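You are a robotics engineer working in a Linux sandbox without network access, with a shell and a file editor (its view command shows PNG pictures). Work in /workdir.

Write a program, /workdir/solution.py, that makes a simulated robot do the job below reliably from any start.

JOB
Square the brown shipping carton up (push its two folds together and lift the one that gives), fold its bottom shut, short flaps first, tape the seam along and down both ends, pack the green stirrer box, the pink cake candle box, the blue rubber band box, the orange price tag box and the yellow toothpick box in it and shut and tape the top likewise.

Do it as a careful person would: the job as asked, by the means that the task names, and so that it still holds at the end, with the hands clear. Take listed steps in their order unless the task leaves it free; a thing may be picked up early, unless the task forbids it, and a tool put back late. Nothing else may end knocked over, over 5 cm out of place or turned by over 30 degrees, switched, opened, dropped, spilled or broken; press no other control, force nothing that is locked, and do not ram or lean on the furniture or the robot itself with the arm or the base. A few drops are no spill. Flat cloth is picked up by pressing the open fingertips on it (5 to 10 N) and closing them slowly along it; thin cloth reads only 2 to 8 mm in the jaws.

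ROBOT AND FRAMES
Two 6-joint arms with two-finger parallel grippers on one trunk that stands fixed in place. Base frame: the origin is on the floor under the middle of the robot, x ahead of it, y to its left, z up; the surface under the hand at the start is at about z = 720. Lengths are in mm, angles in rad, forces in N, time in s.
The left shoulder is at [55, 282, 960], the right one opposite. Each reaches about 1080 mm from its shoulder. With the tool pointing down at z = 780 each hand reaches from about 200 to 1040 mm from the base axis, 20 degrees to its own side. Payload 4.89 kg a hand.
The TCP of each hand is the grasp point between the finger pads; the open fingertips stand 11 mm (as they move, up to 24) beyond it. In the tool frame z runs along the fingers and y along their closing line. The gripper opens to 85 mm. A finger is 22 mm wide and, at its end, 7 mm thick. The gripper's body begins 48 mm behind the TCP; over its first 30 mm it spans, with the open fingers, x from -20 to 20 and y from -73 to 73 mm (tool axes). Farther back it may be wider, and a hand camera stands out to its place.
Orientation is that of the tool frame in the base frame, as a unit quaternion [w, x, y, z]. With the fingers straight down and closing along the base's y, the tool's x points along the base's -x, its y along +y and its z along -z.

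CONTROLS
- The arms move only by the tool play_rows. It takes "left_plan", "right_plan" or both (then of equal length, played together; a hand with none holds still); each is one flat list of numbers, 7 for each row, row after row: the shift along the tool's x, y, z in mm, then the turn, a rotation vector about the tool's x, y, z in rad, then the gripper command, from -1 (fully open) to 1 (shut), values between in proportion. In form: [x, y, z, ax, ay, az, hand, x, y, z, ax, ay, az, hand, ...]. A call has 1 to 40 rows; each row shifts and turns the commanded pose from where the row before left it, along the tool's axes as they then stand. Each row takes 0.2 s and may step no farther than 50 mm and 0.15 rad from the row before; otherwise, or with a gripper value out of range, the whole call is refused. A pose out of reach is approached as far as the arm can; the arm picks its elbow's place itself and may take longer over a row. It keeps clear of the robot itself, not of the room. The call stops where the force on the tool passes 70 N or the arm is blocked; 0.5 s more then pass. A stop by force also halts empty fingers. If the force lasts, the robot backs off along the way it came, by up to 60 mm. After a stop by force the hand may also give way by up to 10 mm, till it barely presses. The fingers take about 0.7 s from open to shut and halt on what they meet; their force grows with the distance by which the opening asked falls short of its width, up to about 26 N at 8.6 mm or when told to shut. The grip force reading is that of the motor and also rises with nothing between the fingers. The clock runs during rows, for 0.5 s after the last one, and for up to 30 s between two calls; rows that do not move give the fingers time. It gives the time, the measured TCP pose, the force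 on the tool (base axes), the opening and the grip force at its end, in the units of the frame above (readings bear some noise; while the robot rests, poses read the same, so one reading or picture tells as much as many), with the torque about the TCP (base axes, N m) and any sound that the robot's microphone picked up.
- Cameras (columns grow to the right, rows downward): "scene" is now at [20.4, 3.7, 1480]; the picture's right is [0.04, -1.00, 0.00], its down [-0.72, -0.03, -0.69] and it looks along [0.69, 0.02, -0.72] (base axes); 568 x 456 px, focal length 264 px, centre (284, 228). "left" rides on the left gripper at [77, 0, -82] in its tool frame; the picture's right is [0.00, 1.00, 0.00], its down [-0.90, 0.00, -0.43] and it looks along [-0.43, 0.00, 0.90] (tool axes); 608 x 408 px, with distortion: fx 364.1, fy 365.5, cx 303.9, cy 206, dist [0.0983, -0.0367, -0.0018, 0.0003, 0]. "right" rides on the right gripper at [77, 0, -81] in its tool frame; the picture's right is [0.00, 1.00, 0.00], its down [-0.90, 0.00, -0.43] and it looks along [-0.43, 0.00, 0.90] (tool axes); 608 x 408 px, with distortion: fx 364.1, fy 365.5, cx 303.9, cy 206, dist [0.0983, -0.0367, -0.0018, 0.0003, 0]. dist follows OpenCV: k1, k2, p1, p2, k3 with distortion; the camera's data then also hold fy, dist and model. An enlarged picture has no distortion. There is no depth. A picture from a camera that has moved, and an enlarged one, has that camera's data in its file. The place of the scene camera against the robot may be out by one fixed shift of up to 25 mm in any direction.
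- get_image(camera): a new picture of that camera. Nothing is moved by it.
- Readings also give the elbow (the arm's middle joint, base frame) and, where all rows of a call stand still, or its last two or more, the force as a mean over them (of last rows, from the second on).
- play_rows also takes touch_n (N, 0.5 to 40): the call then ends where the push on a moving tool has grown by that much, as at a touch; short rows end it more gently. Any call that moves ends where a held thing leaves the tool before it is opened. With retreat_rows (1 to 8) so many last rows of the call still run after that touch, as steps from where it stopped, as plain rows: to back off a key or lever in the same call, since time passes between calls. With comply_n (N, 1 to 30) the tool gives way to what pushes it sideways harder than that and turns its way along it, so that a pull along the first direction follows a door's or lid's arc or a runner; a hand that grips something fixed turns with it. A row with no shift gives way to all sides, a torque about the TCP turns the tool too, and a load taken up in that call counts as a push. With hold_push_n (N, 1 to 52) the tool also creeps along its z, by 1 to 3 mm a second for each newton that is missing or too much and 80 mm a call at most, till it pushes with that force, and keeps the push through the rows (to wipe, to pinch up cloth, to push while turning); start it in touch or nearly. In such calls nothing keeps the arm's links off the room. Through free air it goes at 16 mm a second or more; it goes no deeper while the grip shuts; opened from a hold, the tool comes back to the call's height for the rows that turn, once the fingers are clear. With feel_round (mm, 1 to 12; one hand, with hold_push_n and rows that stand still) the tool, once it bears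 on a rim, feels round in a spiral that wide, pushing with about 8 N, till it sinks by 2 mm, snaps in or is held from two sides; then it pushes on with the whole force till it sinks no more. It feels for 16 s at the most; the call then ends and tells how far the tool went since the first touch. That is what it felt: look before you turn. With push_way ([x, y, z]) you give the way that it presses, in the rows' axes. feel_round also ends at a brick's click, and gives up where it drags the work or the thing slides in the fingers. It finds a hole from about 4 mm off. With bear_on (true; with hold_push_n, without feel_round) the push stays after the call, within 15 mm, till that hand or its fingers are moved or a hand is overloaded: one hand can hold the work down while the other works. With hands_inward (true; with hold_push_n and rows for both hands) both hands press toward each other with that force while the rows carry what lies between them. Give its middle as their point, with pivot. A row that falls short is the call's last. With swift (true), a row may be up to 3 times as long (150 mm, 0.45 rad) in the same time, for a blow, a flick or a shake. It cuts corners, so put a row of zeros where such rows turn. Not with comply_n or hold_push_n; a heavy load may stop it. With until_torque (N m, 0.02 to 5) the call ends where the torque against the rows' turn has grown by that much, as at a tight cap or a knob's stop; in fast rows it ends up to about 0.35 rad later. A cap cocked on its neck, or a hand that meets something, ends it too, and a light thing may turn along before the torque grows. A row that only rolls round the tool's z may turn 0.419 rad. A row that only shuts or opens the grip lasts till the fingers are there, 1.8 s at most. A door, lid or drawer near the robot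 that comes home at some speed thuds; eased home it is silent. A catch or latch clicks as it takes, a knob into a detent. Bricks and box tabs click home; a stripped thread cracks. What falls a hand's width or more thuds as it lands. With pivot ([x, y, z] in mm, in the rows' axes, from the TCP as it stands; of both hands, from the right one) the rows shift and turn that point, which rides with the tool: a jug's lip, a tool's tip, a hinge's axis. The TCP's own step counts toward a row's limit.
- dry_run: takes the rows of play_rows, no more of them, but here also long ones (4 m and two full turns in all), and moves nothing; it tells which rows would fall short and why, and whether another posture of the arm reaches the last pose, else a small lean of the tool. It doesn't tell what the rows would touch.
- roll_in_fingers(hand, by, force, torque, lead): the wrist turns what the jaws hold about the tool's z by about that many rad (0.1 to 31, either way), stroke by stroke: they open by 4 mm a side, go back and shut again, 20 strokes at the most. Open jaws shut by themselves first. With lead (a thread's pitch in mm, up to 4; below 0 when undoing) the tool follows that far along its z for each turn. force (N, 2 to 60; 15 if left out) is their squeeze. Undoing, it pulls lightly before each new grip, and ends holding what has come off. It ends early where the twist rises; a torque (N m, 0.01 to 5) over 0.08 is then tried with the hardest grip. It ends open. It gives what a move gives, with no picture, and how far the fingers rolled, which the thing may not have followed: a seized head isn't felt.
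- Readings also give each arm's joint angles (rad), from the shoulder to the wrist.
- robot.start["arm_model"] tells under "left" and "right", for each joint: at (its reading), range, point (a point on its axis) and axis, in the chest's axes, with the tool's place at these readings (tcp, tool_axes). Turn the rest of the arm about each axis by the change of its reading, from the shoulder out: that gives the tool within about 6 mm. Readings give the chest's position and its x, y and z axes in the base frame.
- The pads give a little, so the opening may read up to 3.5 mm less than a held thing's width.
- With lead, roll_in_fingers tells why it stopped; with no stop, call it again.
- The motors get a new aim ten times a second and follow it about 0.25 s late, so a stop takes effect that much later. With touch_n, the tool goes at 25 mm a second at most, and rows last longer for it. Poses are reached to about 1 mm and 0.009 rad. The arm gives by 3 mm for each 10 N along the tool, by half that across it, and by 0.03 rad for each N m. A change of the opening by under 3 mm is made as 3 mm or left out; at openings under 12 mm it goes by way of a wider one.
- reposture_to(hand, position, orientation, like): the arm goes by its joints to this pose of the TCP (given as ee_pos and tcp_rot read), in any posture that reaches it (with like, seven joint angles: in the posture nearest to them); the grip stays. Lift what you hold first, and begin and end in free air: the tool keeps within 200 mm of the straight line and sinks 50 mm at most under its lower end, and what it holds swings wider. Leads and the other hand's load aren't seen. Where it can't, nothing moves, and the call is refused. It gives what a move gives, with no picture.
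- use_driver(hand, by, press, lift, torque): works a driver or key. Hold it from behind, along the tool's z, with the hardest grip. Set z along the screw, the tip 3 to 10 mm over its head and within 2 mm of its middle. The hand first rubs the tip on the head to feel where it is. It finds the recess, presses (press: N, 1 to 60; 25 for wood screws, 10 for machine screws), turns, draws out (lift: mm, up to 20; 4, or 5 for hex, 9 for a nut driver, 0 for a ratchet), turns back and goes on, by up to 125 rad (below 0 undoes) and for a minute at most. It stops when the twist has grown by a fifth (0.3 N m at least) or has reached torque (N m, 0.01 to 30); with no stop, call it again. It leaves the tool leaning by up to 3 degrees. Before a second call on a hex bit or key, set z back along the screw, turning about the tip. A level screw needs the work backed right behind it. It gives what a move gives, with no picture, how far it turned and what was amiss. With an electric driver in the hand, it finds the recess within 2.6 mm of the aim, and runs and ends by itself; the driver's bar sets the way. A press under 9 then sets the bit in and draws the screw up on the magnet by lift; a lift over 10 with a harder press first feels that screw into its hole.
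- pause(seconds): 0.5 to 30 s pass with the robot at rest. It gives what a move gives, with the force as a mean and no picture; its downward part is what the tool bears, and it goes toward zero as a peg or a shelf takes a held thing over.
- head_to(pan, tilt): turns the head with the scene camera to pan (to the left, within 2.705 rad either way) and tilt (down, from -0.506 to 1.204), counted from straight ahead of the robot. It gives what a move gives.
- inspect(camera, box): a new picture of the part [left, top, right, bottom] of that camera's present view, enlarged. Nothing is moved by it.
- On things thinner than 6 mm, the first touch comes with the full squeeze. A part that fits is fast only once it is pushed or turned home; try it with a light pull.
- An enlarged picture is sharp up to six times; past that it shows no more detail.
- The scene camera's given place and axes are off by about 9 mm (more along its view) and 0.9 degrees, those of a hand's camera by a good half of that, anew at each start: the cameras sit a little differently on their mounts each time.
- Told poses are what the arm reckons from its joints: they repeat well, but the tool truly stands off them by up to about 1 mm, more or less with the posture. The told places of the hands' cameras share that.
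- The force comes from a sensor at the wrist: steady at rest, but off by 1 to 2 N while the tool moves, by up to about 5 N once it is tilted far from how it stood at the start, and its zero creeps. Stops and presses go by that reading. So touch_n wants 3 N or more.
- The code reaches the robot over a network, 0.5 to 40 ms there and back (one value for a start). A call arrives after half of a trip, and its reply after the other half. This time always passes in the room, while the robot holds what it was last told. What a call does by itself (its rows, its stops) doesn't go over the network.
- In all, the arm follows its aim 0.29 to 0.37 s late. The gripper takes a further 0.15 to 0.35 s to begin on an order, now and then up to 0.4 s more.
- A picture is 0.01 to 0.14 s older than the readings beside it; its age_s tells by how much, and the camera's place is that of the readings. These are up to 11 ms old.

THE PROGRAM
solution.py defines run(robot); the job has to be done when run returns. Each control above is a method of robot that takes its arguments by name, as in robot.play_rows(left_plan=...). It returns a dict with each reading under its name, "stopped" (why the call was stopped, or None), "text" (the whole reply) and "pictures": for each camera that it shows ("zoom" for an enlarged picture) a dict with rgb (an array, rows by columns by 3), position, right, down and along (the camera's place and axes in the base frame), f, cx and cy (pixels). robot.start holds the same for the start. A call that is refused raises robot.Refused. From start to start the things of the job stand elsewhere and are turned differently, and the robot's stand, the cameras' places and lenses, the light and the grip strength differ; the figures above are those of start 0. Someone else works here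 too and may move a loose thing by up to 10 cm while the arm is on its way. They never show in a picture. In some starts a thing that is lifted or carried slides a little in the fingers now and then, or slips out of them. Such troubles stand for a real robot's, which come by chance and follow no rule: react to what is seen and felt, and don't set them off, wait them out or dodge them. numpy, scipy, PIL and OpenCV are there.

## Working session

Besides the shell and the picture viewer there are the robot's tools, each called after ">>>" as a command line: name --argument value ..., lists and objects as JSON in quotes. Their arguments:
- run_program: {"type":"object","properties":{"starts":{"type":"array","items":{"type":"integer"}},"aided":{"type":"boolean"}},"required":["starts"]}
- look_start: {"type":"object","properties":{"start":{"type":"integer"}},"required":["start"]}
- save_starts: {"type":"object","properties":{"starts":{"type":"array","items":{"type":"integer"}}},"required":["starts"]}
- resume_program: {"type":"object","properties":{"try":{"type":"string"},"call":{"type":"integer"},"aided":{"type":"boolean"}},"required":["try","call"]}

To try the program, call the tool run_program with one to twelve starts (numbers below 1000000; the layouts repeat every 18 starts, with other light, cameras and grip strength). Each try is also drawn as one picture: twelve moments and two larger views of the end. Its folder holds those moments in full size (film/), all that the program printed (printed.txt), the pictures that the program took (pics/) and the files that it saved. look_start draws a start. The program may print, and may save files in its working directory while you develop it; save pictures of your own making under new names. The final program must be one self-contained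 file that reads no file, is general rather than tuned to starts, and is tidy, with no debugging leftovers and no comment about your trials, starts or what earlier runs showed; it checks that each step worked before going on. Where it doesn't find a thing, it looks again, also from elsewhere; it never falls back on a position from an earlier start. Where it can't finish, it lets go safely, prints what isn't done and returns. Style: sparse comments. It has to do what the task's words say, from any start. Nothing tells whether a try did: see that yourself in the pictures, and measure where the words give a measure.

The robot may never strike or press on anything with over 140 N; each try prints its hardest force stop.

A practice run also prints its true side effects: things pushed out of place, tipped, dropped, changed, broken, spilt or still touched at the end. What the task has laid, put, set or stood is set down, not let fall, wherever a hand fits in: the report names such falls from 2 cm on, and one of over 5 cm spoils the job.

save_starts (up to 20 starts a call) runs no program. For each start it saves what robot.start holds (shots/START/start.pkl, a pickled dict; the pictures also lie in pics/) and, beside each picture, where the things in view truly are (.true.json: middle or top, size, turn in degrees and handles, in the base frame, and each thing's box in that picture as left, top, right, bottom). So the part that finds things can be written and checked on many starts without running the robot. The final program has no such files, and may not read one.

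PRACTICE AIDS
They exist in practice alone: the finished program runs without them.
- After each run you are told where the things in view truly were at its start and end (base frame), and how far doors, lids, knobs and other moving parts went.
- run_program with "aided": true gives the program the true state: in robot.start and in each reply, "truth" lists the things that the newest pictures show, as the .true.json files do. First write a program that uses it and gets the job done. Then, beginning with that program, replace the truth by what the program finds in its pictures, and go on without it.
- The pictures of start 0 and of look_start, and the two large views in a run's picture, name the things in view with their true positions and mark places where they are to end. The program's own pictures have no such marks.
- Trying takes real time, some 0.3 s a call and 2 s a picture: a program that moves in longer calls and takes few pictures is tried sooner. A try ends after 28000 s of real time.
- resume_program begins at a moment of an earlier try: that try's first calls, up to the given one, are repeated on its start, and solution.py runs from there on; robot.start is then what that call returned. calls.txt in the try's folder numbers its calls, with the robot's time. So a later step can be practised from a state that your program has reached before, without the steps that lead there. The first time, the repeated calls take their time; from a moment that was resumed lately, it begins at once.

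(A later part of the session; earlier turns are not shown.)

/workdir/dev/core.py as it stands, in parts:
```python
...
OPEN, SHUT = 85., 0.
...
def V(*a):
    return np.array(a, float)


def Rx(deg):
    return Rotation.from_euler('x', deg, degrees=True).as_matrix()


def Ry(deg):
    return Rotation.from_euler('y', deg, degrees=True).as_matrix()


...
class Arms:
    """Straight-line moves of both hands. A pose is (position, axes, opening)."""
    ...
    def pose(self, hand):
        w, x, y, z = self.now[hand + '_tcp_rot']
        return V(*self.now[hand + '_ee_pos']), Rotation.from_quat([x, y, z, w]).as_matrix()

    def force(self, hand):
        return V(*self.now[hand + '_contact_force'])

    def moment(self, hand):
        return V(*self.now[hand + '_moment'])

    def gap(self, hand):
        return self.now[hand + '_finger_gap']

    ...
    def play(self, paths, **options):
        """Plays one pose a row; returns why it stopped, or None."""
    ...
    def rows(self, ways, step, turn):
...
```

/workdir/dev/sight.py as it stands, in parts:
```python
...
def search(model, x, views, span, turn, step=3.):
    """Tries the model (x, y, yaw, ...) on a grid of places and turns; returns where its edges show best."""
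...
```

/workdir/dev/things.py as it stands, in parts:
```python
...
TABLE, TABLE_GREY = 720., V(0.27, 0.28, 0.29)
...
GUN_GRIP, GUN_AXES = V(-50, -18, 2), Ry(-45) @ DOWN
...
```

View /tmp/m.png

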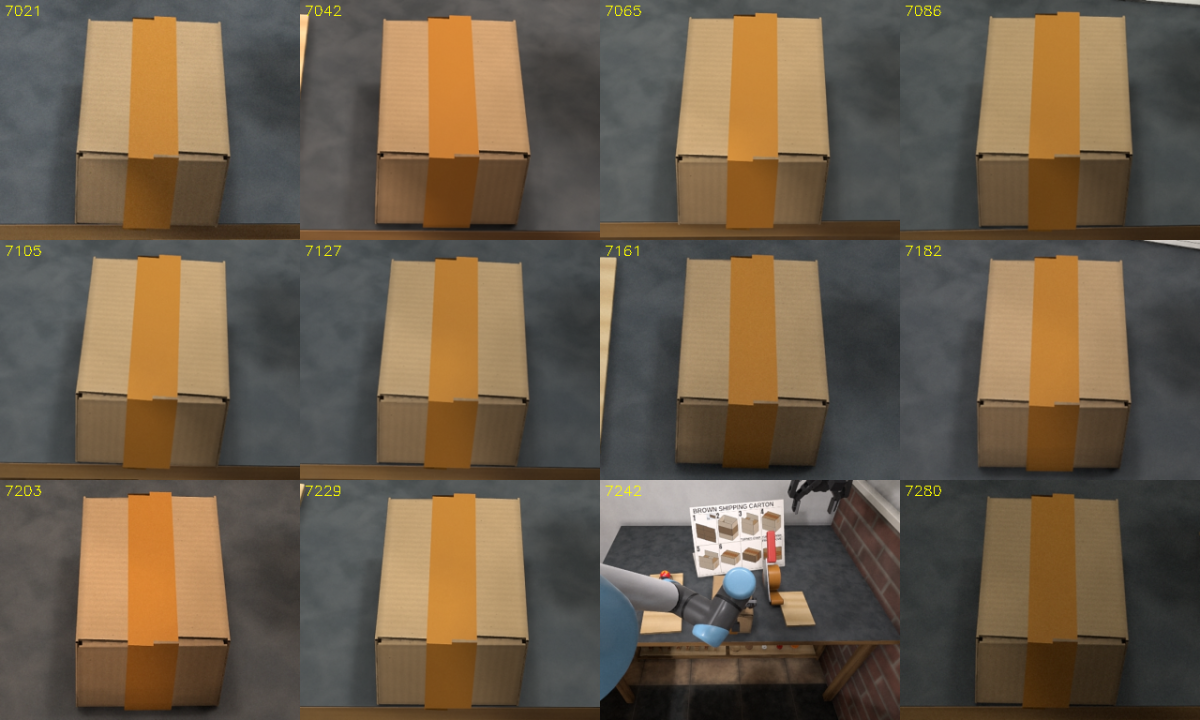

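View /tmp/far.png

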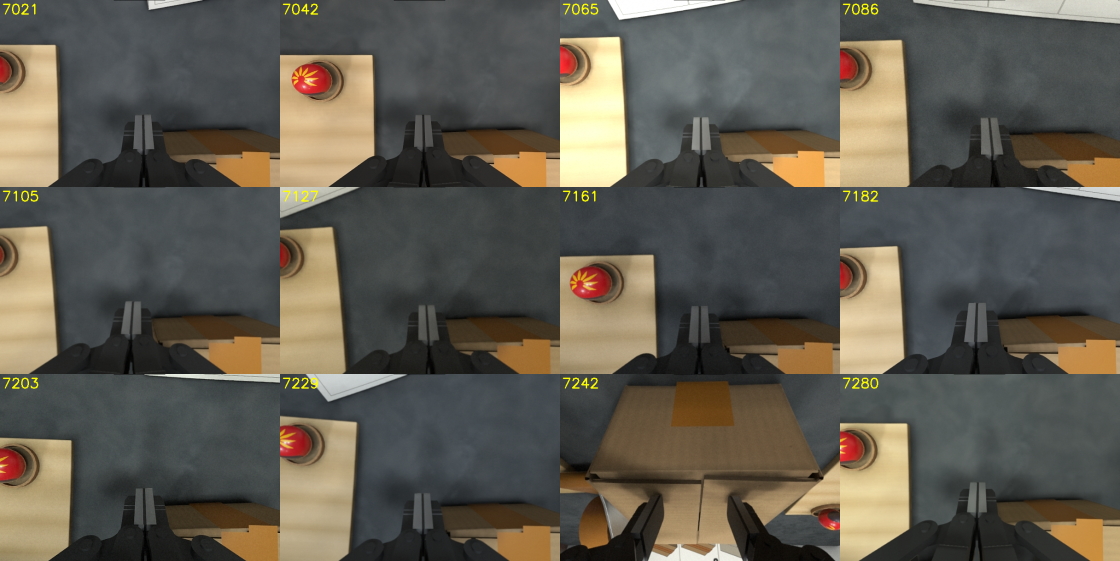

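View /tmp/inside.png

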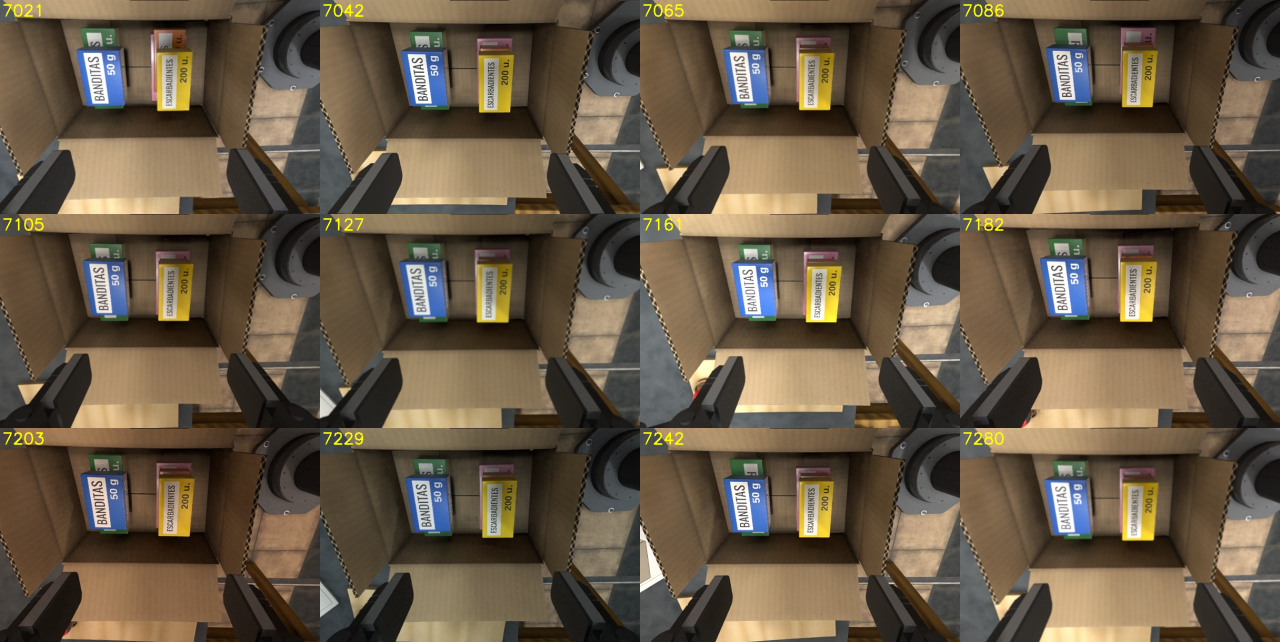

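```bash
cd /workdir; grep -H "STOP.*left the tool" runs/*/log.txt | grep -v "runs/056\|runs/058" | cut -c1-220; echo; grep -H "^.*sag" runs/*/log.txt | awk -F'[( ,]+' '{print}' | grep -v "None" | python3 -c "
import sys,re
n=0
for l in sys.stdin:
    m=re.search(r'sag \(?(?:np.float64\()?(-?[\d.]+)',l)
    n+=1
    if m and abs(float(m.group(1)))>6: print(l.strip()[:160])
print(n)"; grep -H "sag None" runs/*/log.txt
```

```text
runs/064_start4027/log.txt:220 STOP stopped in row 3 (left hand): the held thing left the tool; the comman ['left'] [ 0.4 -0.6 -1.4] [-0.6  2.8 -5. ]
runs/064_start4027/log.txt:429 STOP stopped in row 2 (right hand): the held thing left the tool; the comma ['right'] [-0.5  0.9 -0.5] [ 0.2 -0.6 -0.8]
runs/064_start4027/log.txt:604 STOP stopped in row 3 (left hand): the held thing left the tool; the comman ['left'] [-0.2  0.2 -1. ] [ 0.   1.9 -5. ]
runs/064_start5107/log.txt:33 STOP stopped in row 2 (right hand): the held thing left the tool; the comma ['right'] [ 0.4 -0.5 -0.1] [-0.1  0.5 -1.4]
runs/064_start5107/log.txt:216 STOP stopped in row 3 (left hand): the held thing left the tool; the comman ['left'] [-0.3 -0.7  1.4] [-1.9  0.4 -4.3]
runs/064_start5107/log.txt:562 STOP stopped in row 3 (left hand): the held thing left the tool; the comman ['left'] [-0.7 -0.2  1. ] [-2.1  0.8 -4.3]
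runs/064_start5341/log.txt:225 STOP stopped in row 3 (left hand): the held thing left the tool; the comman ['left'] [0.1 0.4 0. ] [-1.6  0.4 -3.3]
runs/064_start5341/log.txt:585 STOP stopped in row 3 (left hand): the held thing left the tool; the comman ['left'] [ 0.6  0.3 -0.6] [-2.   0.8 -2.8]
runs/064_start5419/log.txt:220 STOP stopped in row 3 (left hand): the held thing left the tool; the comman ['left'] [-0.4  0.1  1.5] [ 0.8  0.3 -4. ]
runs/064_start5419/log.txt:593 STOP stopped in row 3 (left hand): the held thing left the tool; the comman ['left'] [-0.1  0.1  0.5] [ 1.7  0.7 -3.8]
runs/064_start6003/log.txt:221 STOP stopped in row 3 (left hand): the held thing left the tool; the comman ['left'] [1.1 0.1 0.4] [-1.3 -0.8 -1.3]
runs/064_start6003/log.txt:580 STOP stopped in row 3 (left hand): the held thing left the tool; the comman ['left'] [ 0.9 -0.3  0. ] [-1.9 -0.3 -1.6]
runs/064_start6024/log.txt:29 STOP stopped in row 2 (right hand): the held thing left the tool; the comma ['right'] [ 0.  -0.5 -0.2] [-0.5  0.1  0. ]
runs/064_start6024/log.txt:99 STOP stopped in row 3 (left hand): the held thing left the tool; the comman ['left', 'right'] [ 0.  -0.6 -0.5] [0.4 2.3 1. ]
runs/064_start6024/log.txt:226 STOP stopped in row 3 (left hand): the held thing left the tool; the comman ['left'] [ 0.1 -1.3  0. ] [-0.5  1.8 -3.7]
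runs/064_start6024/log.txt:670 STOP stopped in row 3 (left hand): the held thing left the tool; the comman ['left'] [ 0.2 -0.9 -0.3] [ 0.   1.3 -3.5]
runs/064_start6034/log.txt:259 STOP stopped in row 3 (left hand): the held thing left the tool; the comman ['left'] [-0.8 -0.1 -0.4] [-1.4  1.6 -3.3]
runs/064_start6034/log.txt:627 STOP stopped in row 3 (left hand): the held thing left the tool; the comman ['left'] [-1.5  0.1  0. ] [-1.2  1.5 -3.3]
runs/064_start6063/log.txt:216 STOP stopped in row 3 (left hand): the held thing left the tool; the comman ['left'] [ 0.5 -0.4  0.1] [ 2.5 -1.  -4.8]
runs/064_start6063/log.txt:579 STOP stopped in row 3 (left hand): the held thing left the tool; the comman ['left'] [ 0.4 -0.3  0. ] [ 3.1 -1.  -4.9]
runs/065_start6034/log.txt:226 STOP stopped in row 3 (left hand): the held thing left the tool; the comman ['left'] [-0.9 -0.1 -0.2] [-1.   1.6 -2.7]
runs/065_start6034/log.txt:590 STOP stopped in row 3 (left hand): the held thing left the tool; the comman ['left'] [-1.6  0.7  0.1] [-0.7  1.5 -3.2]
runs/065_start6120/log.txt:32 STOP stopped in row 2 (right hand): the held thing left the tool; the comma ['right'] [0.4 0.2 0.3] [ 0.1 -0.4  0.3]
runs/065_start6120/log.txt:156 STOP stopped in row 1 (right hand): the held thing left the tool; the comma ['right'] [-0.2  0.2  7.2] [-0.9  0.7  3.3]
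runs/065_start6120/log.txt:214 STOP stopped in row 3 (left hand): the held thing left the tool; the comman ['left'] [-0.9 -0.8 -0.3] [ 1.2 -0.2 -2.1]
runs/065_start6120/log.txt:572 STOP stopped in row 3 (left hand): the held thing left the tool; the comman ['left'] [-0.8 -0.7 -0.3] [ 0.7  0.3 -2.4]
runs/065_start6140/log.txt:223 STOP stopped in row 3 (left hand): the held thing left the tool; the comman ['left'] [1.1 0.2 0.2] [-0.5 -0.2 -3.7]
runs/065_start6140/log.txt:585 STOP stopped in row 3 (left hand): the held thing left the tool; the comman ['left'] [1.1 0.2 0.5] [-0.5 -1.1 -3.9]
runs/065_start6159/log.txt:212 STOP stopped in row 3 (left hand): the held thing left the tool; the comman ['left'] [-1.1  0.1  0.1] [-0.1  1.1 -3.6]
runs/065_start6159/log.txt:586 STOP stopped in row 3 (left hand): the held thing left the tool; the comman ['left'] [-0.7  0.4 -0.6] [ 0.  1. -4.]
runs/065_start6179/log.txt:30 STOP stopped in row 2 (right hand): the held thing left the tool; the comma ['right'] [ 0.1 -0.2  1.1] [0.2 0.3 0.2]
runs/065_start6179/log.txt:218 STOP stopped in row 3 (left hand): the held thing left the tool; the comman ['left'] [ 0.4 -0.1  0.5] [-0.5  1.  -2.5]
runs/065_start6179/log.txt:592 STOP stopped in row 3 (left hand): the held thing left the tool; the comman ['left'] [0.8 0.  0.3] [-0.4  0.5 -1.9]
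runs/065_start6198/log.txt:101 STOP stopped in row 3 (left hand): the held thing left the tool; the comman ['left', 'right'] [0.6 0.2 1.2] [ 0.9  0.1 -2.4]
runs/065_start6198/log.txt:227 STOP stopped in row 3 (left hand): the held thing left the tool; the comman ['left'] [-0.3 -0.4  1.2] [ 0.2  0.  -5.3]
runs/065_start6198/log.txt:601 STOP stopped in row 3 (left hand): the held thing left the tool; the comman ['left'] [-0.2  0.1  0.2] [ 0.6 -0.4 -5.5]
runs/065_start6217/log.txt:213 STOP stopped in row 3 (left hand): the held thing left the tool; the comman ['left'] [-0.2 -0.8 -0.9] [ 1.5 -2.  -6.3]
runs/065_start6217/log.txt:569 STOP stopped in row 3 (left hand): the held thing left the tool; the comman ['left'] [ 0.4 -0.8 -1. ] [ 1.3 -1.7 -6.3]
runs/065_start6236/log.txt:217 STOP stopped in row 3 (left hand): the held thing left the tool; the comman ['left'] [-1.  -0.6  0.3] [-1.9 -0.3 -1.5]
runs/065_start6236/log.txt:595 STOP stopped in row 3 (left hand): the held thing left the tool; the comman ['left'] [-0.6 -1.1  0.9] [-1.8  0.  -1.2]
runs/065_start6256/log.txt:100 STOP stopped in row 3 (left hand): the held thing left the tool; the comman ['left', 'right'] [-3.  -1.5 -0.3] [-3.3  0.5  2.8]
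runs/065_start6256/log.txt:224 STOP stopped in row 3 (left hand): the held thing left the tool; the comman ['left'] [-1.1 -1.9 -0.6] [-0.9  0.3 -1.8]
runs/065_start6256/log.txt:262 STOP stopped in row 3 (left hand): the held thing left the tool; the comman ['left', 'right'] [-2.4 -1.7 -0.2] [-3.1  0.5  3.1]
runs/065_start6256/log.txt:276 STOP stopped in row 3 (left hand): the held thing left the tool; the comman ['left', 'right'] [-2.3 -1.8 -0.8] [-2.6  0.6  2.9]
runs/065_start6256/log.txt:581 STOP stopped in row 3 (left hand): the held thing left the tool; the comman ['left'] [-1.7 -1.1 -1. ] [-0.5  0.6 -1.3]
runs/065_start6275/log.txt:94 STOP stopped in row 3 (right hand): the held thing left the tool; the comma ['left', 'right'] [-0.9 -2.5 -2.3] [1.3 1.5 1. ]
runs/065_start6275/log.txt:218 STOP stopped in row 3 (left hand): the held thing left the tool; the comman ['left'] [ 0.2 -0.7 -1. ] [-0.2  0.6 -2.3]
runs/065_start6275/log.txt:270 STOP stopped in row 3 (left hand): the held thing left the tool; the comman ['left', 'right'] [-0.8  0.3 -2.5] [ 2.  -0.6  0.9]
runs/065_start6275/log.txt:588 STOP stopped in row 3 (left hand): the held thing left the tool; the comman ['left'] [ 0.  -1.1 -1.7] [ 0.8  0.4 -2.6]
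runs/065_start6296/log.txt:161 STOP stopped in row 1 (right hand): the held thing left the tool; the comma ['right'] [-1.2  0.7  6.2] [0.  0.4 2.1]
runs/065_start6296/log.txt:219 STOP stopped in row 3 (left hand): the held thing left the tool; the comman ['left'] [-0.3  0.4  0.2] [ 0.3 -0.5 -2.3]
runs/065_start6296/log.txt:580 STOP stopped in row 3 (left hand): the held thing left the tool; the comman ['left'] [-0.1  0.3 -0.2] [ 0.1  0.2 -2.5]
runs/065_start6316/log.txt:220 STOP stopped in row 3 (left hand): the held thing left the tool; the comman ['left'] [ 1.4 -1.2 -0.2] [-0.3 -1.6 -5.4]

runs/029_start245/log.txt:170 sag 6.2 [-195.3   31.    -0. ]
runs/032_start360/log.txt:186 sag 6.5 [-190.7   31.    -0. ]
runs/034_start666/log.txt:228 sag (np.float64(12.370313564287114), array([-196.1,   31. ,   -0. ]))
runs/034_start696/log.txt:223 sag (np.float64(12.370313564287114), array([-196.1,   31. ,   -0. ]))
runs/034_start703/log.txt:219 sag (np.float64(12.370313564287114), array([-196.1,   31. ,   -0. ]))
runs/034_start736/log.txt:222 sag (np.float64(12.370313564287114), array([-196.1,   31. ,   -0. ]))
runs/035_start666/log.txt:230 sag (np.float64(12.370313564287114), array([-196.1,   31. ,   -0. ]))
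runs/035_start696/log.txt:224 sag (np.float64(12.370313564287114), array([-196.1,   31. ,   -0. ]))
runs/035_start703/log.txt:215 sag (np.float64(12.370313564287114), array([-196.1,   31. ,   -0. ]))
runs/035_start736/log.txt:227 sag (np.float64(12.370313564287114), array([-196.1,   31. ,   -0. ]))
runs/037_start1095/log.txt:554 sag (np.float64(17.968257838942158), array([-197.7,   31. ,   -0. ]))
runs/037_start1303/log.txt:164 sag (np.float64(14.589676897114362), array([-196.5,   31. ,   -0. ]))
runs/037_start1376/log.txt:197 sag (np.float64(16.34740439338151), array([-195.4,   31. ,   -0. ]))
runs/046_start2048/log.txt:167 sag (np.float64(15.078847299927384), array([-194.1,   31. ,    0. ]))
runs/064_start6034/log.txt:174 sag (np.float64(15.499007953384046), array([-194.6,   31. ,    0. ]))
249
```

```bash
cd /workdir; cat dev/x12.py; cat dev/build.py; cat dev/things.py
```

```text
# dev only: put_gun from a resumed moment
def MAIN(robot):
    job=Job.__new__(Job); STATE['job']=job; a=job.arms=Arms(robot); a.aim['right']=a.aim['right'][:2]+(SHUT,)
    gun=Frame((847.7,-577.6,749),4.1); p,R=gun(*GUN_GRIP),Rz(-7)@GUN_AXES
    job.gun_way=[(p,R),(p+V(0,0,50),R),(p+V(20,60,95),R),a.aim['right'][:2]]
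    job.put_gun(); print('\n'.join(l[:120] for l in LOG))
# build.py dev [extra.py] | final
import sys,re
src=''.join(open('/workdir/dev/%s.py'%f).read() for f in ('core','sight','things','eyes','job'))
if sys.argv[1]=='dev': src+=''.join(open(f).read() for f in ['/workdir/dev/devlog.py']+sys.argv[2:])
else: src=re.sub(r'^ *log\(.*\n','',src,flags=re.M)
compile(src,'solution.py','exec'); open('/workdir/solution.py','w').write(src); print(len(src.splitlines()),'lines')


# ---------------------------------------------------------------- the things of the job

TABLE, TABLE_GREY = 720., V(0.27, 0.28, 0.29)

# The carton: half length and width to the middle of the card, which is 2 * SKIN thick.
HALF_X, HALF_Y, SKIN, FLAP = 106.75, 71.75, 1.75, 70.
SHORT_HINGE, LONG_HINGE = 47., 51.  # from the middle of the walls
OPEN_END, SHUT_END, END_WALL = LONG_HINGE + FLAP, LONG_HINGE + SKIN, HALF_X + SKIN
SHORT_FLAP, LONG_FLAP = 134., 204.

GOODS = {'green': (118, 45, 30), 'pink': (100, 50, 26), 'blue': (75, 52, 34),
         'orange': (82, 40, 28), 'yellow': (75, 42, 30)}
BOARDS, BOARD_TOP = {'left': (330, 150), 'right': (180, 110)}, TABLE + 12

# The gun's frame: x along the handle toward the roller, z up as it lies.
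HANDLE, HUB, ROLLER, ROLLER_R = V(-86, -18, 0), V(37.5, 11.5, 27), V(141.5, -49, 0), 12.
GUN_MIDDLE, HANDLE_GAP = TABLE + 29, 22.
GUN_GRIP, GUN_AXES = V(-50, -18, 2), Ry(-45) @ DOWN

# hue, its spread, least saturation, least value
COLOURS = {'wood': (35, 13, 0.2, 0.35), 'rim': (30, 16, 0.35, 0.12), 'tape': (32, 9, 0.6, 0.12), 'red': (2, 12, 0.55, 0.22),
           'green': (128, 38, 0.19, 0.12), 'pink': (338, 24, 0.17, 0.2), 'blue': (221, 12, 0.3, 0.14),
           'orange': (24, 7.5, 0.54, 0.25), 'yellow': (50, 11, 0.6, 0.18)}


class Frame:
    def __init__(self, origin, yaw, pitch=0., roll=0.):
        self.o, self.yaw, self.pitch, self.R = V(*origin), yaw, pitch, Rz(yaw) @ Ry(pitch) @ Rx(roll)

    def __call__(self, x, y, z=0.):
        return self.o + self.R @ V(x, y, z)

    def local(self, point):
        return (point - self.o) @ self.R

    def near(self, other, distance, turn):
        return np.linalg.norm((self.o - other.o)[:2]) < distance and abs(wrap(self.yaw - other.yaw)) < turn


# A model makes a shape of its figures, which begin with x, y and yaw.

def board_model(hand):
    return lambda x: [block(V(x[0], x[1], (TABLE + BOARD_TOP) / 2), Rz(x[2]), (*BOARDS[hand], BOARD_TOP - TABLE))]


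def flat_model(x):
    """The two upper panels of the folded carton, which gapes a little."""
    at = Frame((x[0], x[1], TABLE), x[2])
    return [block(at(0, -70, 12.5), at.R, (2 * OPEN_END, LONG_FLAP, 0)),
            block(at(0, 105, 9.7), at.R @ Rx(-2.3), (2 * (SHORT_HINGE + FLAP), SHORT_FLAP, 0))]


def lying_model(far_end):
    """The carton on an end wall, open toward the robot. Further figure: its skew."""
    def model(x):
        axes = Rz(x[2]) @ np.array([[1, 0, 0], [0, 1, sin(x[3])], [0, 0, cos(x[3])]])
        middle = V(x[0], x[1], TABLE + END_WALL) + axes @ V((far_end - OPEN_END + 2) / 2, 0, 0)
        return [block(middle, axes, (far_end + OPEN_END - 2, 2 * (HALF_Y + SKIN), 2 * END_WALL))]
    return model


def standing_model(lower_end):
    """Further figures: its skew and, unless it is shut, the inward angles of the left and the right flap."""
    def model(x):
        o, R = V(x[0], x[1], TABLE + lower_end), Rz(x[2]) @ np.array([[1, -sin(x[3]), 0], [0, cos(x[3]), 0], [0, 0, 1]])
        low, high, width = 4 - lower_end, SHORT_HINGE + SKIN, 2 * (HALF_Y + SKIN)
        shape = [block(o + UP * (low + high) / 2, R, (2 * END_WALL, width, high - low))]
        for s, angle in zip((1, -1), x[4:]):
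            flap = R @ Rx(s * angle)
            shape += [block(o + R @ V(0, s * HALF_Y, LONG_HINGE) + flap[:, 2] * FLAP / 2, flap, (LONG_FLAP, 2 * SKIN, FLAP)),
                      block(o + R @ V(s * HALF_X, 0, SHORT_HINGE + FLAP / 2), R, (2 * SKIN, SHORT_FLAP, FLAP))]
        return shape if len(x) > 4 else shape + [block(o + UP * LONG_HINGE, R, (LONG_FLAP, width, 2 * SKIN))]
    return model


def goods_model(size):
    """Further figures: z, pitch and roll."""
    return lambda x: [block(V(x[0], x[1], x[3]), Rz(x[2]) @ Ry(x[4]) @ Rx(x[5]), size)]
```

```bash
cd /workdir; cat dev/sight.py; cat dev/eyes.py
```

```text
# ---------------------------------------------------------------- pictures

class View:
    """A picture, its camera, the correction (mm, mrad) of that camera's mount, and its white balance."""

    def __init__(self, picture, fix, gain=1.):
        self.picture, self.fix = picture, fix
        self.rgb = rgb = np.float32(picture['rgb'] / 255 * gain)
        self.lab, self.hsv = cv2.cvtColor(rgb, cv2.COLOR_RGB2Lab), cv2.cvtColor(rgb, cv2.COLOR_RGB2HSV)
        self.warmth = np.log((rgb[..., 0] + 0.015) / (rgb[..., 2] + 0.015))
        self.size = V(*rgb.shape[1::-1])
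        self.focal, self.centre = V(picture['f'], picture.get('fy', picture['f'])), V(picture['cx'], picture['cy']) - 0.5
        self.lens = V(*picture['dist']) if picture.get('dist') is not None else np.zeros(5)
        self.told = np.array([picture[k] for k in ('right', 'down', 'along')], float).T

    @property
    def eye(self):
        return self.picture['position'] + self.told @ self.fix[:3]

    @property
    def axes(self):
        return self.told @ Rotation.from_rotvec(self.fix[3:] / 1000).as_matrix()

    def project(self, points):
        x, y, z = np.moveaxis((points - self.eye) @ self.axes, -1, 0)
        x, y = x / np.maximum(z, 1), y / np.maximum(z, 1)
        k1, k2, p1, p2, k3 = self.lens
        r2 = np.minimum(x * x + y * y, 1.5)
        k = 1 + r2 * (k1 + r2 * (k2 + r2 * k3))
        bent = x * k + 2 * p1 * x * y + p2 * (r2 + 2 * x * x), y * k + p1 * (r2 + 2 * y * y) + 2 * p2 * x * y
        return np.stack(bent, -1) * self.focal + self.centre

    def rays(self, pixels):
        flat = cv2.undistortPoints(((pixels - self.centre) / self.focal).reshape(-1, 1, 2), np.eye(3), self.lens)[:, 0]
        return np.c_[flat, np.ones(len(flat))] @ self.axes.T

    def back(self, pixels, level, axis=2):
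        rays = self.rays(pixels)
        return self.eye + rays * ((level - self.eye[axis]) / rays[:, axis])[:, None]

    def inside(self, pixels, margin=2):
        return np.all((pixels > margin) & (pixels < self.size - 1 - margin), -1)

    def scale(self, point):
        """Pixels to the millimetre."""
        return self.focal[0] / ((point - self.eye) @ self.axes[:, 2])

    def mask(self, colour, glare=0.):
        hue, spread, saturation, value = COLOURS[colour]
        h, s, v = np.moveaxis(self.hsv, -1, 0)
        return np.uint8((abs(wrap(h - hue, 360)) < spread) & (s > saturation * (1 - glare)) & (v > value))

    def sample(self, image, pixels):
        grid = np.float32(pixels).reshape(len(pixels), -1, 2)
        return cv2.remap(image, grid, None, cv2.INTER_LINEAR).reshape(pixels.shape[:-1] + image.shape[2:])

    def share(self, mask, points):
        return self.sample(np.float32(mask), self.project(points)[None]).mean()

    def blobs(self, colour, z, least):
        """Pixels of each patch of this colour that covers at least so many square millimetres at height z."""
        mask = cv2.morphologyEx(self.mask(colour), cv2.MORPH_OPEN, np.ones((2, 2), np.uint8))
        _, labels, stats, middles = cv2.connectedComponentsWithStats(cv2.dilate(mask, np.ones((5, 5), np.uint8)))
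        found = []
        for i in np.argsort(-stats[:, 4]):
            if i and stats[i, 4] > 40 and self.rays(middles[i])[0, 2] < -0.1:
                pixels = np.argwhere((labels == i) & (mask > 0))[:, ::-1] - 0.5
                if len(pixels) > least * self.scale(self.back(middles[i], z)[0]) ** 2:
                    found.append(pixels)
        return found


# A shape is a list of blocks, each (middle, axes, half size).

def block(middle, axes, size):
    return middle, axes, V(*size) / 2


def corners(shape):
    signs = np.array(np.meshgrid(*[(-1, 1)] * 3)).reshape(3, -1).T
    return np.vstack([middle + (signs * half) @ axes.T for middle, axes, half in shape])


def hidden(points, eye, shape):
    covered = np.zeros(len(points), bool)
    for middle, axes, half in shape:
        start, way = np.linalg.solve(axes, (points - middle).T).T, np.linalg.solve(axes, (eye - points).T).T
        ends = (V(-1, 1)[:, None, None] * np.maximum(half - 0.3, 0) - start) / (way + 1e-9)
        covered |= np.maximum(ends.min(0).max(1), 0) < ends.max(0).min(1)
    return covered


class Outline:
    """Points on the edges of a shape as one view shows them."""
    shows = any

    def __init__(self, view, shape, spacing=5.):
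        self.view, rows = view, []
        for i, (middle, axes, half) in enumerate(shape):
            eye = np.linalg.solve(axes, view.eye - middle)
            for k in np.flatnonzero(half > 10):
                a, b = (k + 1) % 3, (k + 2) % 3
                for sa, sb in ((1, 1), (1, -1), (-1, 1), (-1, -1)):
                    facing = [s * eye[j] > half[j] for s, j in ((sa, a), (sb, b)) if half.all() or not half[j]]
                    if self.shows(facing):
                        t = np.linspace(-1, 1, int(2 * half[k] / spacing) + 2)[1:-1]
                        row = np.zeros((len(t), 5))
                        row[:, k], row[:, a], row[:, b], row[:, 3], row[:, 4] = t, sa, sb, i, k
                        rows.append(row)
        rows = np.vstack(rows)
        self.local, self.block = rows[:, :3], rows[:, 3].astype(int)
        points = self.points(shape)
        self.pixels = view.project(points)
        along = view.project(points + np.array([s[1].T for s in shape])[self.block, rows[:, 4].astype(int)]) - self.pixels
        self.across = along[:, ::-1] * V(1, -1) / (np.linalg.norm(along, axis=1, keepdims=True) + 1e-9)
        self.across[np.sum((self.pixels - view.project(shape[0][0])) * self.across, 1) < 0] *= -1
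        self.scale = view.scale(shape[0][0])
        self.keep(view.inside(self.pixels) & ~hidden(points, view.eye, shape))

    def keep(self, which):
        self.local, self.block = self.local[which], self.block[which]
        self.pixels, self.across = self.pixels[which], self.across[which]

    def points(self, shape):
        middles, axes, halves = (np.array(part)[self.block] for part in zip(*shape))
        return middles + np.einsum('nij,nj->ni', axes, self.local * halves)

    def steps(self, pixels, reach):
        """How sharply the colour changes across the edges, at half pixels to either side of these places."""
        offsets = np.arange(-reach - 1, reach + 1.1, 0.5)
        grid = pixels[:, None, None] + offsets[:, None, None] * self.across[:, None, None]
        grid = grid + V(-2, -1, 0, 1, 2)[:, None] * (self.across[:, ::-1] * V(1, -1))[:, None, None]
        return offsets[2:-2], self.contrast(grid)

    def contrast(self, grid):
        colour = self.view.sample(self.view.lab, grid).mean(2)
        return np.linalg.norm(colour[:, 4:] - colour[:, :-4], axis=2)

    def snap(self, reach):
        """Moves the points onto the picture's edges within reach (mm) and drops those that find none."""
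        self.asked = len(self.pixels)
        if not self.asked:
            return self
        reach = max(1.5, round(reach * self.scale))
        offsets, steps = self.steps(self.pixels, reach + 1)
        peaks = (steps[:, 1:-1] >= steps[:, :-2]) & (steps[:, 1:-1] > steps[:, 2:])
        worth = peaks * np.minimum(steps[:, 1:-1], 25) * np.exp(-0.5 * (offsets[1:-1] / reach) ** 2)
        best, n = worth.argmax(1) + 1, np.arange(len(steps))
        before, at, after = steps[n, best - 1], steps[n, best], steps[n, best + 1]
        shift = offsets[best] + 0.25 * (after - before) / np.maximum(2 * at - before - after, 1e-3)
        self.pixels = self.pixels + shift[:, None] * self.across
        self.keep(worth.max(1) > 3)
        return self

    def misses(self, shape):
        return np.sum((self.view.project(self.points(shape)) - self.pixels) * self.across, 1)

    def found(self, shape, within=1.2):
        return np.sum(abs(self.misses(shape)) < max(1, within * self.scale))


class Silhouette(Outline):
    """The outer edges of a wooden block: lit or shaded, it is warmer in colour than the table."""

    def shows(self, facing):
        return sum(facing) == 1

    def contrast(self, grid):
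        warmth = np.clip(self.view.sample(self.view.warmth, grid).mean(2), 0, 0.35)
        return 100 * np.maximum(warmth[:, :-4] - warmth[:, 4:] - 0.05, 0)


def search(model, x, views, span, turn, step=3.):
    """Tries the model (x, y, yaw, ...) on a grid of places and turns; returns where its edges show best."""
    x, best = V(*x), (-1, x)
    shifts = np.array(np.meshgrid(*[np.arange(-s, s + 0.1, step) for s in np.broadcast_to(span, 2)])).reshape(2, -1).T
    maps = []
    for view in views:
        soft = cv2.GaussianBlur(view.lab, (0, 0), max(0.8, 0.4 * step * view.scale(model(x)[0][0])))
        du, dv = cv2.Sobel(soft, -1, 1, 0), cv2.Sobel(soft, -1, 0, 1)
        sharp = np.array([np.linalg.norm(du * cos(t) + dv * sin(t), axis=2) for t in range(0, 180, 15)])
        maps.append(np.tanh(sharp / 20) - np.tanh(np.roll(sharp, 6, 0) / 20) / 2)
    for yaw in np.linspace(-turn, turn, int(turn / 1.5) * 2 + 1):
        trial = x + np.r_[0, 0, yaw, np.zeros(len(x) - 3)]
        shape, score = model(trial), np.zeros(len(shifts))
        for view, sharp in zip(views, maps):
            line = Outline(view, shape, 10.)
            way = np.int32(np.round(np.degrees(np.arctan2(*line.across.T[::-1])) / 15)) % 12
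            pixels = view.project(line.points(shape) + np.c_[shifts, np.zeros(len(shifts))][:, None])
            u, v = np.moveaxis(np.int32(np.clip(pixels + 0.5, 0, view.size - 1)), -1, 0)
            score += (sharp[way, v, u] * view.inside(pixels)).sum(1)
        trial[:2] += shifts[score.argmax()]
        best = max(best, (score.max(), trial), key=lambda b: b[0])
    return best[1]


def solve(misses, x, prior, spread):
    residual = lambda p: np.r_[misses(prior + p * spread), p]
    return prior + spread * least_squares(residual, (x - prior) / spread, loss='soft_l1', f_scale=0.5, max_nfev=25).x


def fit(model, x, spread, views, reaches=(4, 3, 2, 1.5), within=2.):
    """Draws the model onto the pictures' edges; returns its figures and the share of its edges that were found."""
    prior = x = V(*x)
    for reach in reaches:
        lines = [Outline(view, model(x)).snap(reach) for view in views]
        misses = lambda p: np.concatenate([line.misses(shape) for shape in [model(p)] for line in lines])
        x = solve(misses, x, prior, V(*spread))
    return x, sum(line.found(model(x), within) for line in lines) / max(20, sum(line.asked for line in lines))


# ---------------------------------------------------------------- finding things

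def grid(xs, ys, zs):
    return np.stack(np.meshgrid(xs, ys, zs, indexing='ij'), -1).reshape(-1, 3)


def extent(view, pixels, z):
    """Middle, yaw, length and width of a patch that lies at height z."""
    (x, y), (a, b), angle = cv2.minAreaRect(np.float32(view.back(pixels, z)[:, :2]))
    return V(x, y, z), wrap(angle + 90 * (b > a)), max(a, b), min(a, b)


class Map:
    """The table from above, as one view shows it."""
    CELL = 4.

    def __init__(self, view, z):
        self.view = view
        xs, ys = np.arange(420, 1200, self.CELL), np.arange(-760, 560, self.CELL)
        self.places = np.dstack(np.meshgrid(xs, ys, [z], indexing='ij'))

    def cover(self, *colours):
        return self.view.sample(np.float32(np.max([self.view.mask(c) for c in colours], 0)), self.view.project(self.places))

    def beyond(self, x, size, places=None):
        offsets = (self.places[..., :2] if places is None else places) - x[:2]
        return np.max(abs(offsets @ Rz(x[2])[:2, :2]) - V(*size) / 2, -1)

    def rectangle(self, cover, size, turn):
        """The x, y and yaw of the rectangle that suits the cover best."""
        n = int(np.hypot(*size) / 2 / self.CELL) + 6
        offsets, best = np.moveaxis(np.mgrid[-n:n + 1, -n:n + 1], 0, -1) * self.CELL, (-1, None)
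        for yaw in range(-turn, turn + 1, 3):
            out = self.beyond(V(0, 0, yaw), size, offsets)
            body, rim, ring = out < 0, (out < 0) & (out > -16), (out > 0) & (out < 12)
            kernel = np.float32(body / body.sum() + rim / rim.sum() - ring / ring.sum())
            score = cv2.filter2D(cover, -1, kernel, borderType=cv2.BORDER_CONSTANT)
            if score.max() > best[0]:
                best = score.max(), V(*self.places.reshape(-1, 3)[score.argmax(), :2], yaw)
        return best[1]


class Eyes:
    """Each finder returns None where the pictures do not bear it out."""

    def __init__(self, robot, arms):
        self.robot, self.arms = robot, arms
        self.fix = {camera: np.zeros(6) for camera in ('scene',) + HANDS}
        self.gain, self.seen_boards = {}, None
        robot.head_to(pan=0., tilt=0.8)
        arms.rest()
        self.whole = self.view('scene', robot.get_image(camera='scene'))

    def view(self, camera, reply):
        """A camera's first picture sets its white balance, by the grey of the table."""
        picture, = reply['pictures'].values()
        if camera not in self.gain:
            raw = View(picture, self.fix[camera])
            pixels = raw.project(grid(range(660, 1000, 8), range(-560, 340, 8), [TABLE]))
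            colours = raw.sample(raw.rgb, pixels[raw.inside(pixels)][None])[0]
            grey = (colours.min(1) > 0.7 * colours.max(1)) & (colours.max(1) < 0.55)
            self.gain[camera] = TABLE_GREY / np.median(colours[grey], 0) if grey.sum() > 100 else 1.
        return View(picture, self.fix[camera], self.gain[camera])

    def forget(self):
        for fix in self.fix.values():
            fix[:] = 0

    def hands(self, *hands):
        self.arms.rest()
        return [self.view(h, self.robot.get_image(camera=h)) for h in hands]

    def scene(self, shape, margin):
        """An enlarged picture of the shape and its surroundings."""
        pixels = self.whole.project(corners([(middle, axes, half + margin) for middle, axes, half in shape]))
        box = np.clip([pixels.min(0), pixels.max(0)], 0, self.whole.size).ravel()
        return self.view('scene', self.robot.inspect(camera='scene', box=[int(v) for v in box]))

    def table(self):
        return self.scene([block(V(800, -130, TABLE), np.eye(3), (520, 1040, 0))], 10)

    def boards(self, view):
        """Rough places of the goods boards, one on either side of the flat carton."""
        above, size = Map(view, BOARD_TOP - 3), (2 * OPEN_END, 350)
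        flat = above.rectangle(above.cover('wood'), size, 45)
        cover = above.cover('wood', *GOODS) * (above.beyond(flat, size) > 3)
        beside = lambda hand: abs(above.places[..., 1] - flat[1] - SIDE[hand] * 280) < 120
        return {h: above.rectangle(np.float32(cover * beside(h)), BOARDS[h], 24) for h in HANDS}

    def calibrate(self, sightings, rough):
        """Corrects the three cameras so that all (hand, view) pairs agree on that hand's board; returns the boards."""
        def shapes(x):
            for i, fix in enumerate(self.fix.values()):
                fix[:] = x[6 + 6 * i:12 + 6 * i]
            return {h: board_model(h)(x[3 * i:3 * i + 3]) for i, h in enumerate(HANDS)}

        def misses(x):
            shape = shapes(x)
            return np.concatenate([line.misses(shape[h]) for h, line in lines])

        prior = x = np.r_[rough['left'], rough['right'], np.zeros(18)]
        spread = np.r_[[50, 50, 10] * 2, 15, 15, 20, [12] * 3, ([4, 4, 7] + [7] * 3) * 2]
        lines = [(h, Silhouette(view, board_model(h)(search(board_model(h), rough[h], [view], 60, 5))).snap(16))
                 for h, view in sightings]
        for kind, span in ((Silhouette, 10), (Silhouette, 4), (Outline, 1.5), (Outline, 1.5), (Outline, 1.5)):
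            x = solve(misses, x, prior, spread)
            shape = shapes(x)
            lines = [(h, kind(view, shape[h]).snap(span)) for h, view in sightings]
        shares = V(*[line.found(shape[h]) / max(20, line.asked) for h, line in lines])
        log('calibrated', x, 100 * shares)
        if shares.min() > 0.45 and shares.mean() > 0.68 and np.all(abs(x - prior) < 5 * spread):
            self.seen_boards = {h: Frame((*x[3 * i:3 * i + 2], BOARD_TOP), x[3 * i + 2]) for i, h in enumerate(HANDS)}
            return self.seen_boards

    def floor(self, point):
        on_board = any(np.all(2 * abs(board.local(point)[:2]) < BOARDS[h]) for h, board in self.seen_boards.items())
        return BOARD_TOP if on_board else TABLE

    def front_edge(self, view, behind):
        """Where the table's wooden rim lies, this side of the given x."""
        above = Map(view, TABLE)
        xs, ys = above.places[:, 0, 0], above.places[0, :, 1]
        rim = (above.cover('rim')[:, abs(ys + 130) < 400].mean(1) > 0.75) & (xs < behind)
        return xs[rim].max() + Map.CELL / 2 if rim.any() else None

    def flat(self, edge, *hands):
        """The folded carton. Colour tells nothing this side of the table's edge, where much else is brown."""
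        near = hands and self.hands(*hands)
        above = Map(near[0] if near else self.table(), TABLE + 10)
        x = above.rectangle((above.cover('wood') - 0.5) * (above.places[..., 0] > edge), (2 * OPEN_END, 350), 45)
        views = near or [self.scene(flat_model(x), 50)]
        x, share = fit(flat_model, search(flat_model, x, views, 18, 6), (5, 5, 3), views)
        log('flat', x, share)
        if share > 0.52:
            return Frame((x[0], x[1], TABLE), x[2])

    def carton(self, model, guess, more, hands=()):
        """The carton's figures; more holds first guesses of those after the yaw."""
        start = V(*guess.o[:2], guess.yaw, *more)
        near = hands and self.hands(*hands)
        for span, turn, step in ((27, 9, 3.), (120, 30, 6.)):
            views = near or [self.scene(model(start), span)]
            x = search(model, start, views, span, turn, step)
            x, share = fit(model, x, (6, 6, 3, 5, 8, 8)[:len(x)], views, reaches=(6, 4, 3, 2, 1.5))
            log('carton', x, share)
            if share > (0.4 if hands else 0.66):
                return x

    def goods_at(self, name, size, x, views, span, turn):
        """Fits a box near x; returns how well it shows, and its figures."""
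        model = goods_model(size)
        x = search(model, x, views, span, turn, 2.)
        x, share = fit(model, x, (5, 5, 5, 0.3, 0.7, 0.1), views, reaches=(3, 3, 2, 1.5), within=1.2)
        middle, axes, half = model(x)[0]
        top = middle + (grid(np.linspace(-0.9, 0.9, 15), np.linspace(-0.85, 0.85, 9), [1]) * half) @ axes.T
        coloured = max(view.share(view.mask(name, glare), top) * (1 - glare / 2) for view in views for glare in (0, 0.55))
        label = max(view.share(np.uint8((view.hsv[..., 1] < 0.25) & (view.hsv[..., 2] > 0.45)), top) for view in views)
        return share * min(1, coloured / 0.16) * min(1, coloured + label + 0.3) * (1 if label > 0.1 else 0.75), x

    def goods_near(self, name, thing, size, view):
        worth, x = self.goods_at(name, size, (*thing.o[:2], thing.yaw, thing.o[2], thing.pitch, 0), [view], 16, 12)
        log(name, 'near', x, worth)
        if worth > 0.65:
            return Frame((x[0], x[1], x[3]), x[2], x[4]), size
        return self.goods(name, [view], [thing.o[2] - size[2] / 2], size != GOODS[name])

    def goods(self, name, views, levels=(BOARD_TOP, TABLE), fallen=False, enough=0.55):
        """Looks for a box that rests at one of these levels; returns its frame and its size in that frame."""
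        a, b, c = GOODS[name]
        best = enough, None, None
        for size, level in product(((a, b, c), (a, c, b), (b, c, a))[:3 if fallen else 1], levels):
            tried = []
            for middle, yaw, length, width in (extent(view, pixels, level + 0.75 * size[2])
                                               for view in views for pixels in view.blobs(name, level + size[2], 300)[:3]):
                if 0.5 * size[0] < length < a + 55 and all(np.linalg.norm(middle - t) > 20 for t in tried) and best[0] < 0.88:
                    tried.append(middle)
                    for turn in (0, 90)[:2 if width > 0.7 * length else 1]:
                        start = *middle[:2], yaw + turn, level + size[2] / 2, 0, 0
                        worth, x = self.goods_at(name, size, start, views, 18, 36)
                        worth -= 0.05 * (size[1] != b) + 0.13 * (level in (TABLE, BOARD_TOP) and level != self.floor(middle))
                        log(name, size, x, worth)
                        best = max(best, (worth, x, size), key=lambda found: found[0])
        _, x, size = best
        return size and (Frame((x[0], x[1], x[3]), x[2], x[4]), size)

    def room(self, thing, size, view):
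        """Where along the box the fingers keep farthest off its neighbours."""
        taken = cv2.morphologyEx(np.max([view.mask(c) for c in (*GOODS, 'red')], 0), cv2.MORPH_CLOSE, np.ones((9, 9), np.uint8))
        beside, most = size[1] / 2 + np.arange(8, 25, 4), min(size[0] / 2 - 16, 68 - size[0] / 2)
        fingers = lambda x: thing.o + grid(x + np.arange(-14, 15, 4), np.r_[beside, -beside], [size[2] / 2 - 6]) @ thing.R.T
        return min(np.linspace(-most, most, 7), key=lambda x: view.share(taken, fingers(x)) + 0.001 * abs(x))

    def held(self, name, size, hand, usual):
        """Where a held box sits: its middle in the tool's axes, and how far it is turned between the fingers."""
        view, = self.hands(hand)
        p, R = self.arms.pose(hand)
        mask = cv2.medianBlur(view.mask(name), 7)
        patches = [c for c in cv2.findContours(mask, cv2.RETR_EXTERNAL, cv2.CHAIN_APPROX_NONE)[0]
                   if cv2.contourArea(c) > 500 and abs(c[..., 0].mean() - view.centre[0]) < 90]
        hull = cv2.convexHull(np.vstack(patches))[:, 0] if patches else np.zeros((1, 2))
        sides = zip(hull, np.roll(hull, 1, 0))
        rim = np.vstack([np.linspace(a, b, int(np.linalg.norm(b - a) / 8) + 1, False) for a, b in sides])
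        rim = rim[view.inside(rim, 4)]
        if len(rim) < 30:
            return usual
        rim = view.rays(rim) @ view.axes

        def misses(x):
            points = (corners([block(p + R @ x[:3], R @ Ry(x[3]), size)]) - view.eye) @ view.axes
            return (rim @ ConvexHull(points[:, :2] / points[:, 2:]).equations.T).max(1) * view.focal[0] / 3

        x = solve(misses, usual, usual, V(4, 1, 3, 3))
        log('held', usual, x - usual, np.median(abs(misses(x))), np.mean(abs(misses(x)) < 1))
        return x * V(1, 0, 1, 1) if np.mean(abs(misses(x)) < 1) > 0.7 else usual

    def gun(self, view):
        """By its red handle and the red hub of its roll."""
        patches = view.blobs('red', GUN_MIDDLE, 1200)
        handles = [e for e in (extent(view, p, GUN_MIDDLE) for p in patches) if 110 < e[2] < 185 and e[3] < 65]
        hubs = [e for e in (extent(view, p, GUN_MIDDLE + HUB[2]) for p in patches) if 55 < e[3] and e[2] < 85]
        for handle, along, _, _ in handles:
            for hub, _, _, _ in hubs:
                seen, known = (hub - handle)[:2], (HUB - HANDLE)[:2]
                yaw = wrap(np.degrees(np.arctan2(*seen[::-1]) - np.arctan2(*known[::-1])), 360)
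                if abs(np.linalg.norm(seen) - np.linalg.norm(known)) < 14 and abs(wrap(yaw - along)) < 10:
                    return Frame((hub + handle - Rz(yaw) @ (HUB + HANDLE)) / 2, yaw)

    def roller(self, place, axes):
        """How far the held gun's roller is from this place, along the gun's x and z."""
        view = self.scene([block(place, axes, (0, 0, 0))], 95)
        axis = axes[:, 2]
        toward = view.eye - place - axis * ((view.eye - place) @ axis)
        toward /= np.linalg.norm(toward)
        down = np.cross(axis, toward) * np.sign(np.cross(axis, toward) @ axes[:, 0])
        rows, columns = np.arange(-50, 50.1, 0.5), np.arange(-92, 92.1, 0.5)
        points = place + 0.8 * ROLLER_R * toward + rows[:, None, None] * down + columns[:, None] * axis
        cover = view.sample(np.float32(view.mask('tape')), view.project(points))
        t, s = np.mgrid[-20:20.1:0.5, -32:32.1:0.5]
        band = (t < ROLLER_R) & (abs(s) < 24)
        zones = (band & (t > -8), 1), ((t > ROLLER_R) & (abs(s) < 24), -0.5), ((abs(t - 2) < 10) & (abs(s) > 24), -0.5)
        score = cv2.filter2D(cover, -1, np.float32(sum(zone * weight / zone.sum() for zone, weight in zones)))[40:-40, 64:-64]
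        row, column = np.unravel_index(score.argmax(), score.shape)
        log('roller', rows[40 + row] / (down @ axes[:, 0]), columns[64 + column], score.max())
        if score.max() > 0.6:
            return V(rows[40 + row] / (down @ axes[:, 0]), columns[64 + column])

    def taped(self, view, box, xs, zs):
        """Whether the seam is warmer in colour than the card on both sides of it, at each of these places (z from the top)."""
        ys = np.arange(-60, 61, 2)
        places = np.array([box.o + grid([x], ys, [SHUT_END + z]) @ box.R.T for x, z in product(xs, zs)])
        warmth = view.sample(view.warmth, view.project(places))
        zone = lambda middle, half: np.median(warmth[:, abs(ys - middle) < half], 1)
        lead = max((zone(y, 16) - np.maximum(zone(y - 38, 9), zone(y + 38, 9)) for y in range(-12, 13, 4)), key=np.mean)
        log('tape', '%.2f %.2f' % (np.median(lead), lead.min()))
        return lead > 0.12
```

```bash
cd /workdir; cat dev/devlog.py; cat > dev/x13.py <<'E'
# dev only: look at the gun in the hand after the strip, then carry it to the upright pose
def MAIN(robot):
    a=Arms(robot); a.aim['right']=a.aim['right'][:2]+(SHUT,)
    show=lambda t: print(t, a.now['t'], a.pose('right')[0].round(1), a.gap('right'), a.now['right_finger_force'], a.force('right'), a.moment('right'))
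    show('start')
    robot.get_image(camera='right'); robot.inspect(camera='scene', box=[200,60,440,300])
    print(a.now['text'])
    up=(V(560+170,-245,TABLE+420), Ry(85)@Rx(90)@GUN_AXES)
    path=a.rows({'right':[up]},45,0.14)['right']
    print(len(path))
    why=a.play({'right':path}); print(why); print(a.now['text']); show('after')
    robot.get_image(camera='right'); robot.inspect(camera='scene', box=[200,60,440,300])
E
python3 dev/build.py dev dev/x13.py
```

```text
np.set_printoptions(precision=1, suppress=True, linewidth=200)
import sys, pickle, traceback
REC=[]; LOG=[]; STATE={}
def log(*a):
    f=lambda v:('%.2f'%v if abs(v)<1.01 else '%.1f'%v) if isinstance(v,(float,np.floating)) else str(v)
    LOG.append('%.0f '%STATE['job'].arms.now['t']+' '.join(map(f,a)))
def things(r):
    T=r.get('truth',[]); return T['things'] if isinstance(T,dict) else T
def note(job,*names):
    if not STATE.get('aided'): return ''
    job.eyes.scene([block(V(720,-70,820),np.eye(3),(300,420,240))],0)
    T={t['name'].replace('brown shipping ',''):t for t in REC[-1]['truth']}; s=[]
    if 'carton' in T and 'carton back wall' in T: s.append('w %s y%.0f'%(((V(*T['carton']['centre'])+T['carton back wall']['centre'])/2).round().astype(int),wrap(T['carton']['yaw'])))
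    for k,t in T.items():
        if 'now' in t and (abs(t['now'])>4) and k not in('carton right wall','carton left wall'): s.append('%s %.0f'%(''.join(w[0] for w in k.split()[1:]),t['now']))
        if any(n in k for n in names): s.append('%s %s y%.0f t%s'%(k[:6],[int(v) for v in t['centre']],t['yaw'],t['tilt']))
    return '| '+'; '.join(s)
class Spy:
    def __init__(s,robot): s.robot=robot
    def __getattr__(s,k):
        f=getattr(s.robot,k)
        if k not in('get_image','inspect'): return f
        def g(**kw):
            r=f(**kw); p=dict(next(iter(r['pictures'].values()))); p['rgb']=cv2.imencode('.png',p['rgb'])[1]
            fr=sys._getframe(1); names=[]
            while fr and len(names)<4: names.append(fr.f_code.co_name); fr=fr.f_back
            j=STATE.get('job'); STATE['aided']='truth' in r and NOTES
            REC.append(dict(tag='<'.join(n for n in names[1:] if n[0]!='<'),cam=kw['camera'],pic=p,truth=things(r),t=j.arms.now['t'] if j else 0,line=len(LOG),
                poses={h:j.arms.pose(h) for h in HANDS} if j else None,fix=j.eyes.fix[kw['camera']].copy() if j else None))
            return r
        return g
_init=Job.__init__
def init(s,robot): _init(s,robot); STATE['job']=s
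Job.__init__=init
_let=Job.let_go
def let(s): LOG.append(traceback.format_exc()[-700:]); note(s); _let(s)
Job.let_go=let
_run=run
def run(robot):
    try: MAIN(Spy(robot))
    except Exception: LOG.append(traceback.format_exc()); print(LOG[-1][-400:])
    open('log.txt','w').write('\n'.join(LOG)+'\n'); pickle.dump(REC,open('rec.pkl','wb'))
MAIN=_run; NOTES=True
1588 lines
```

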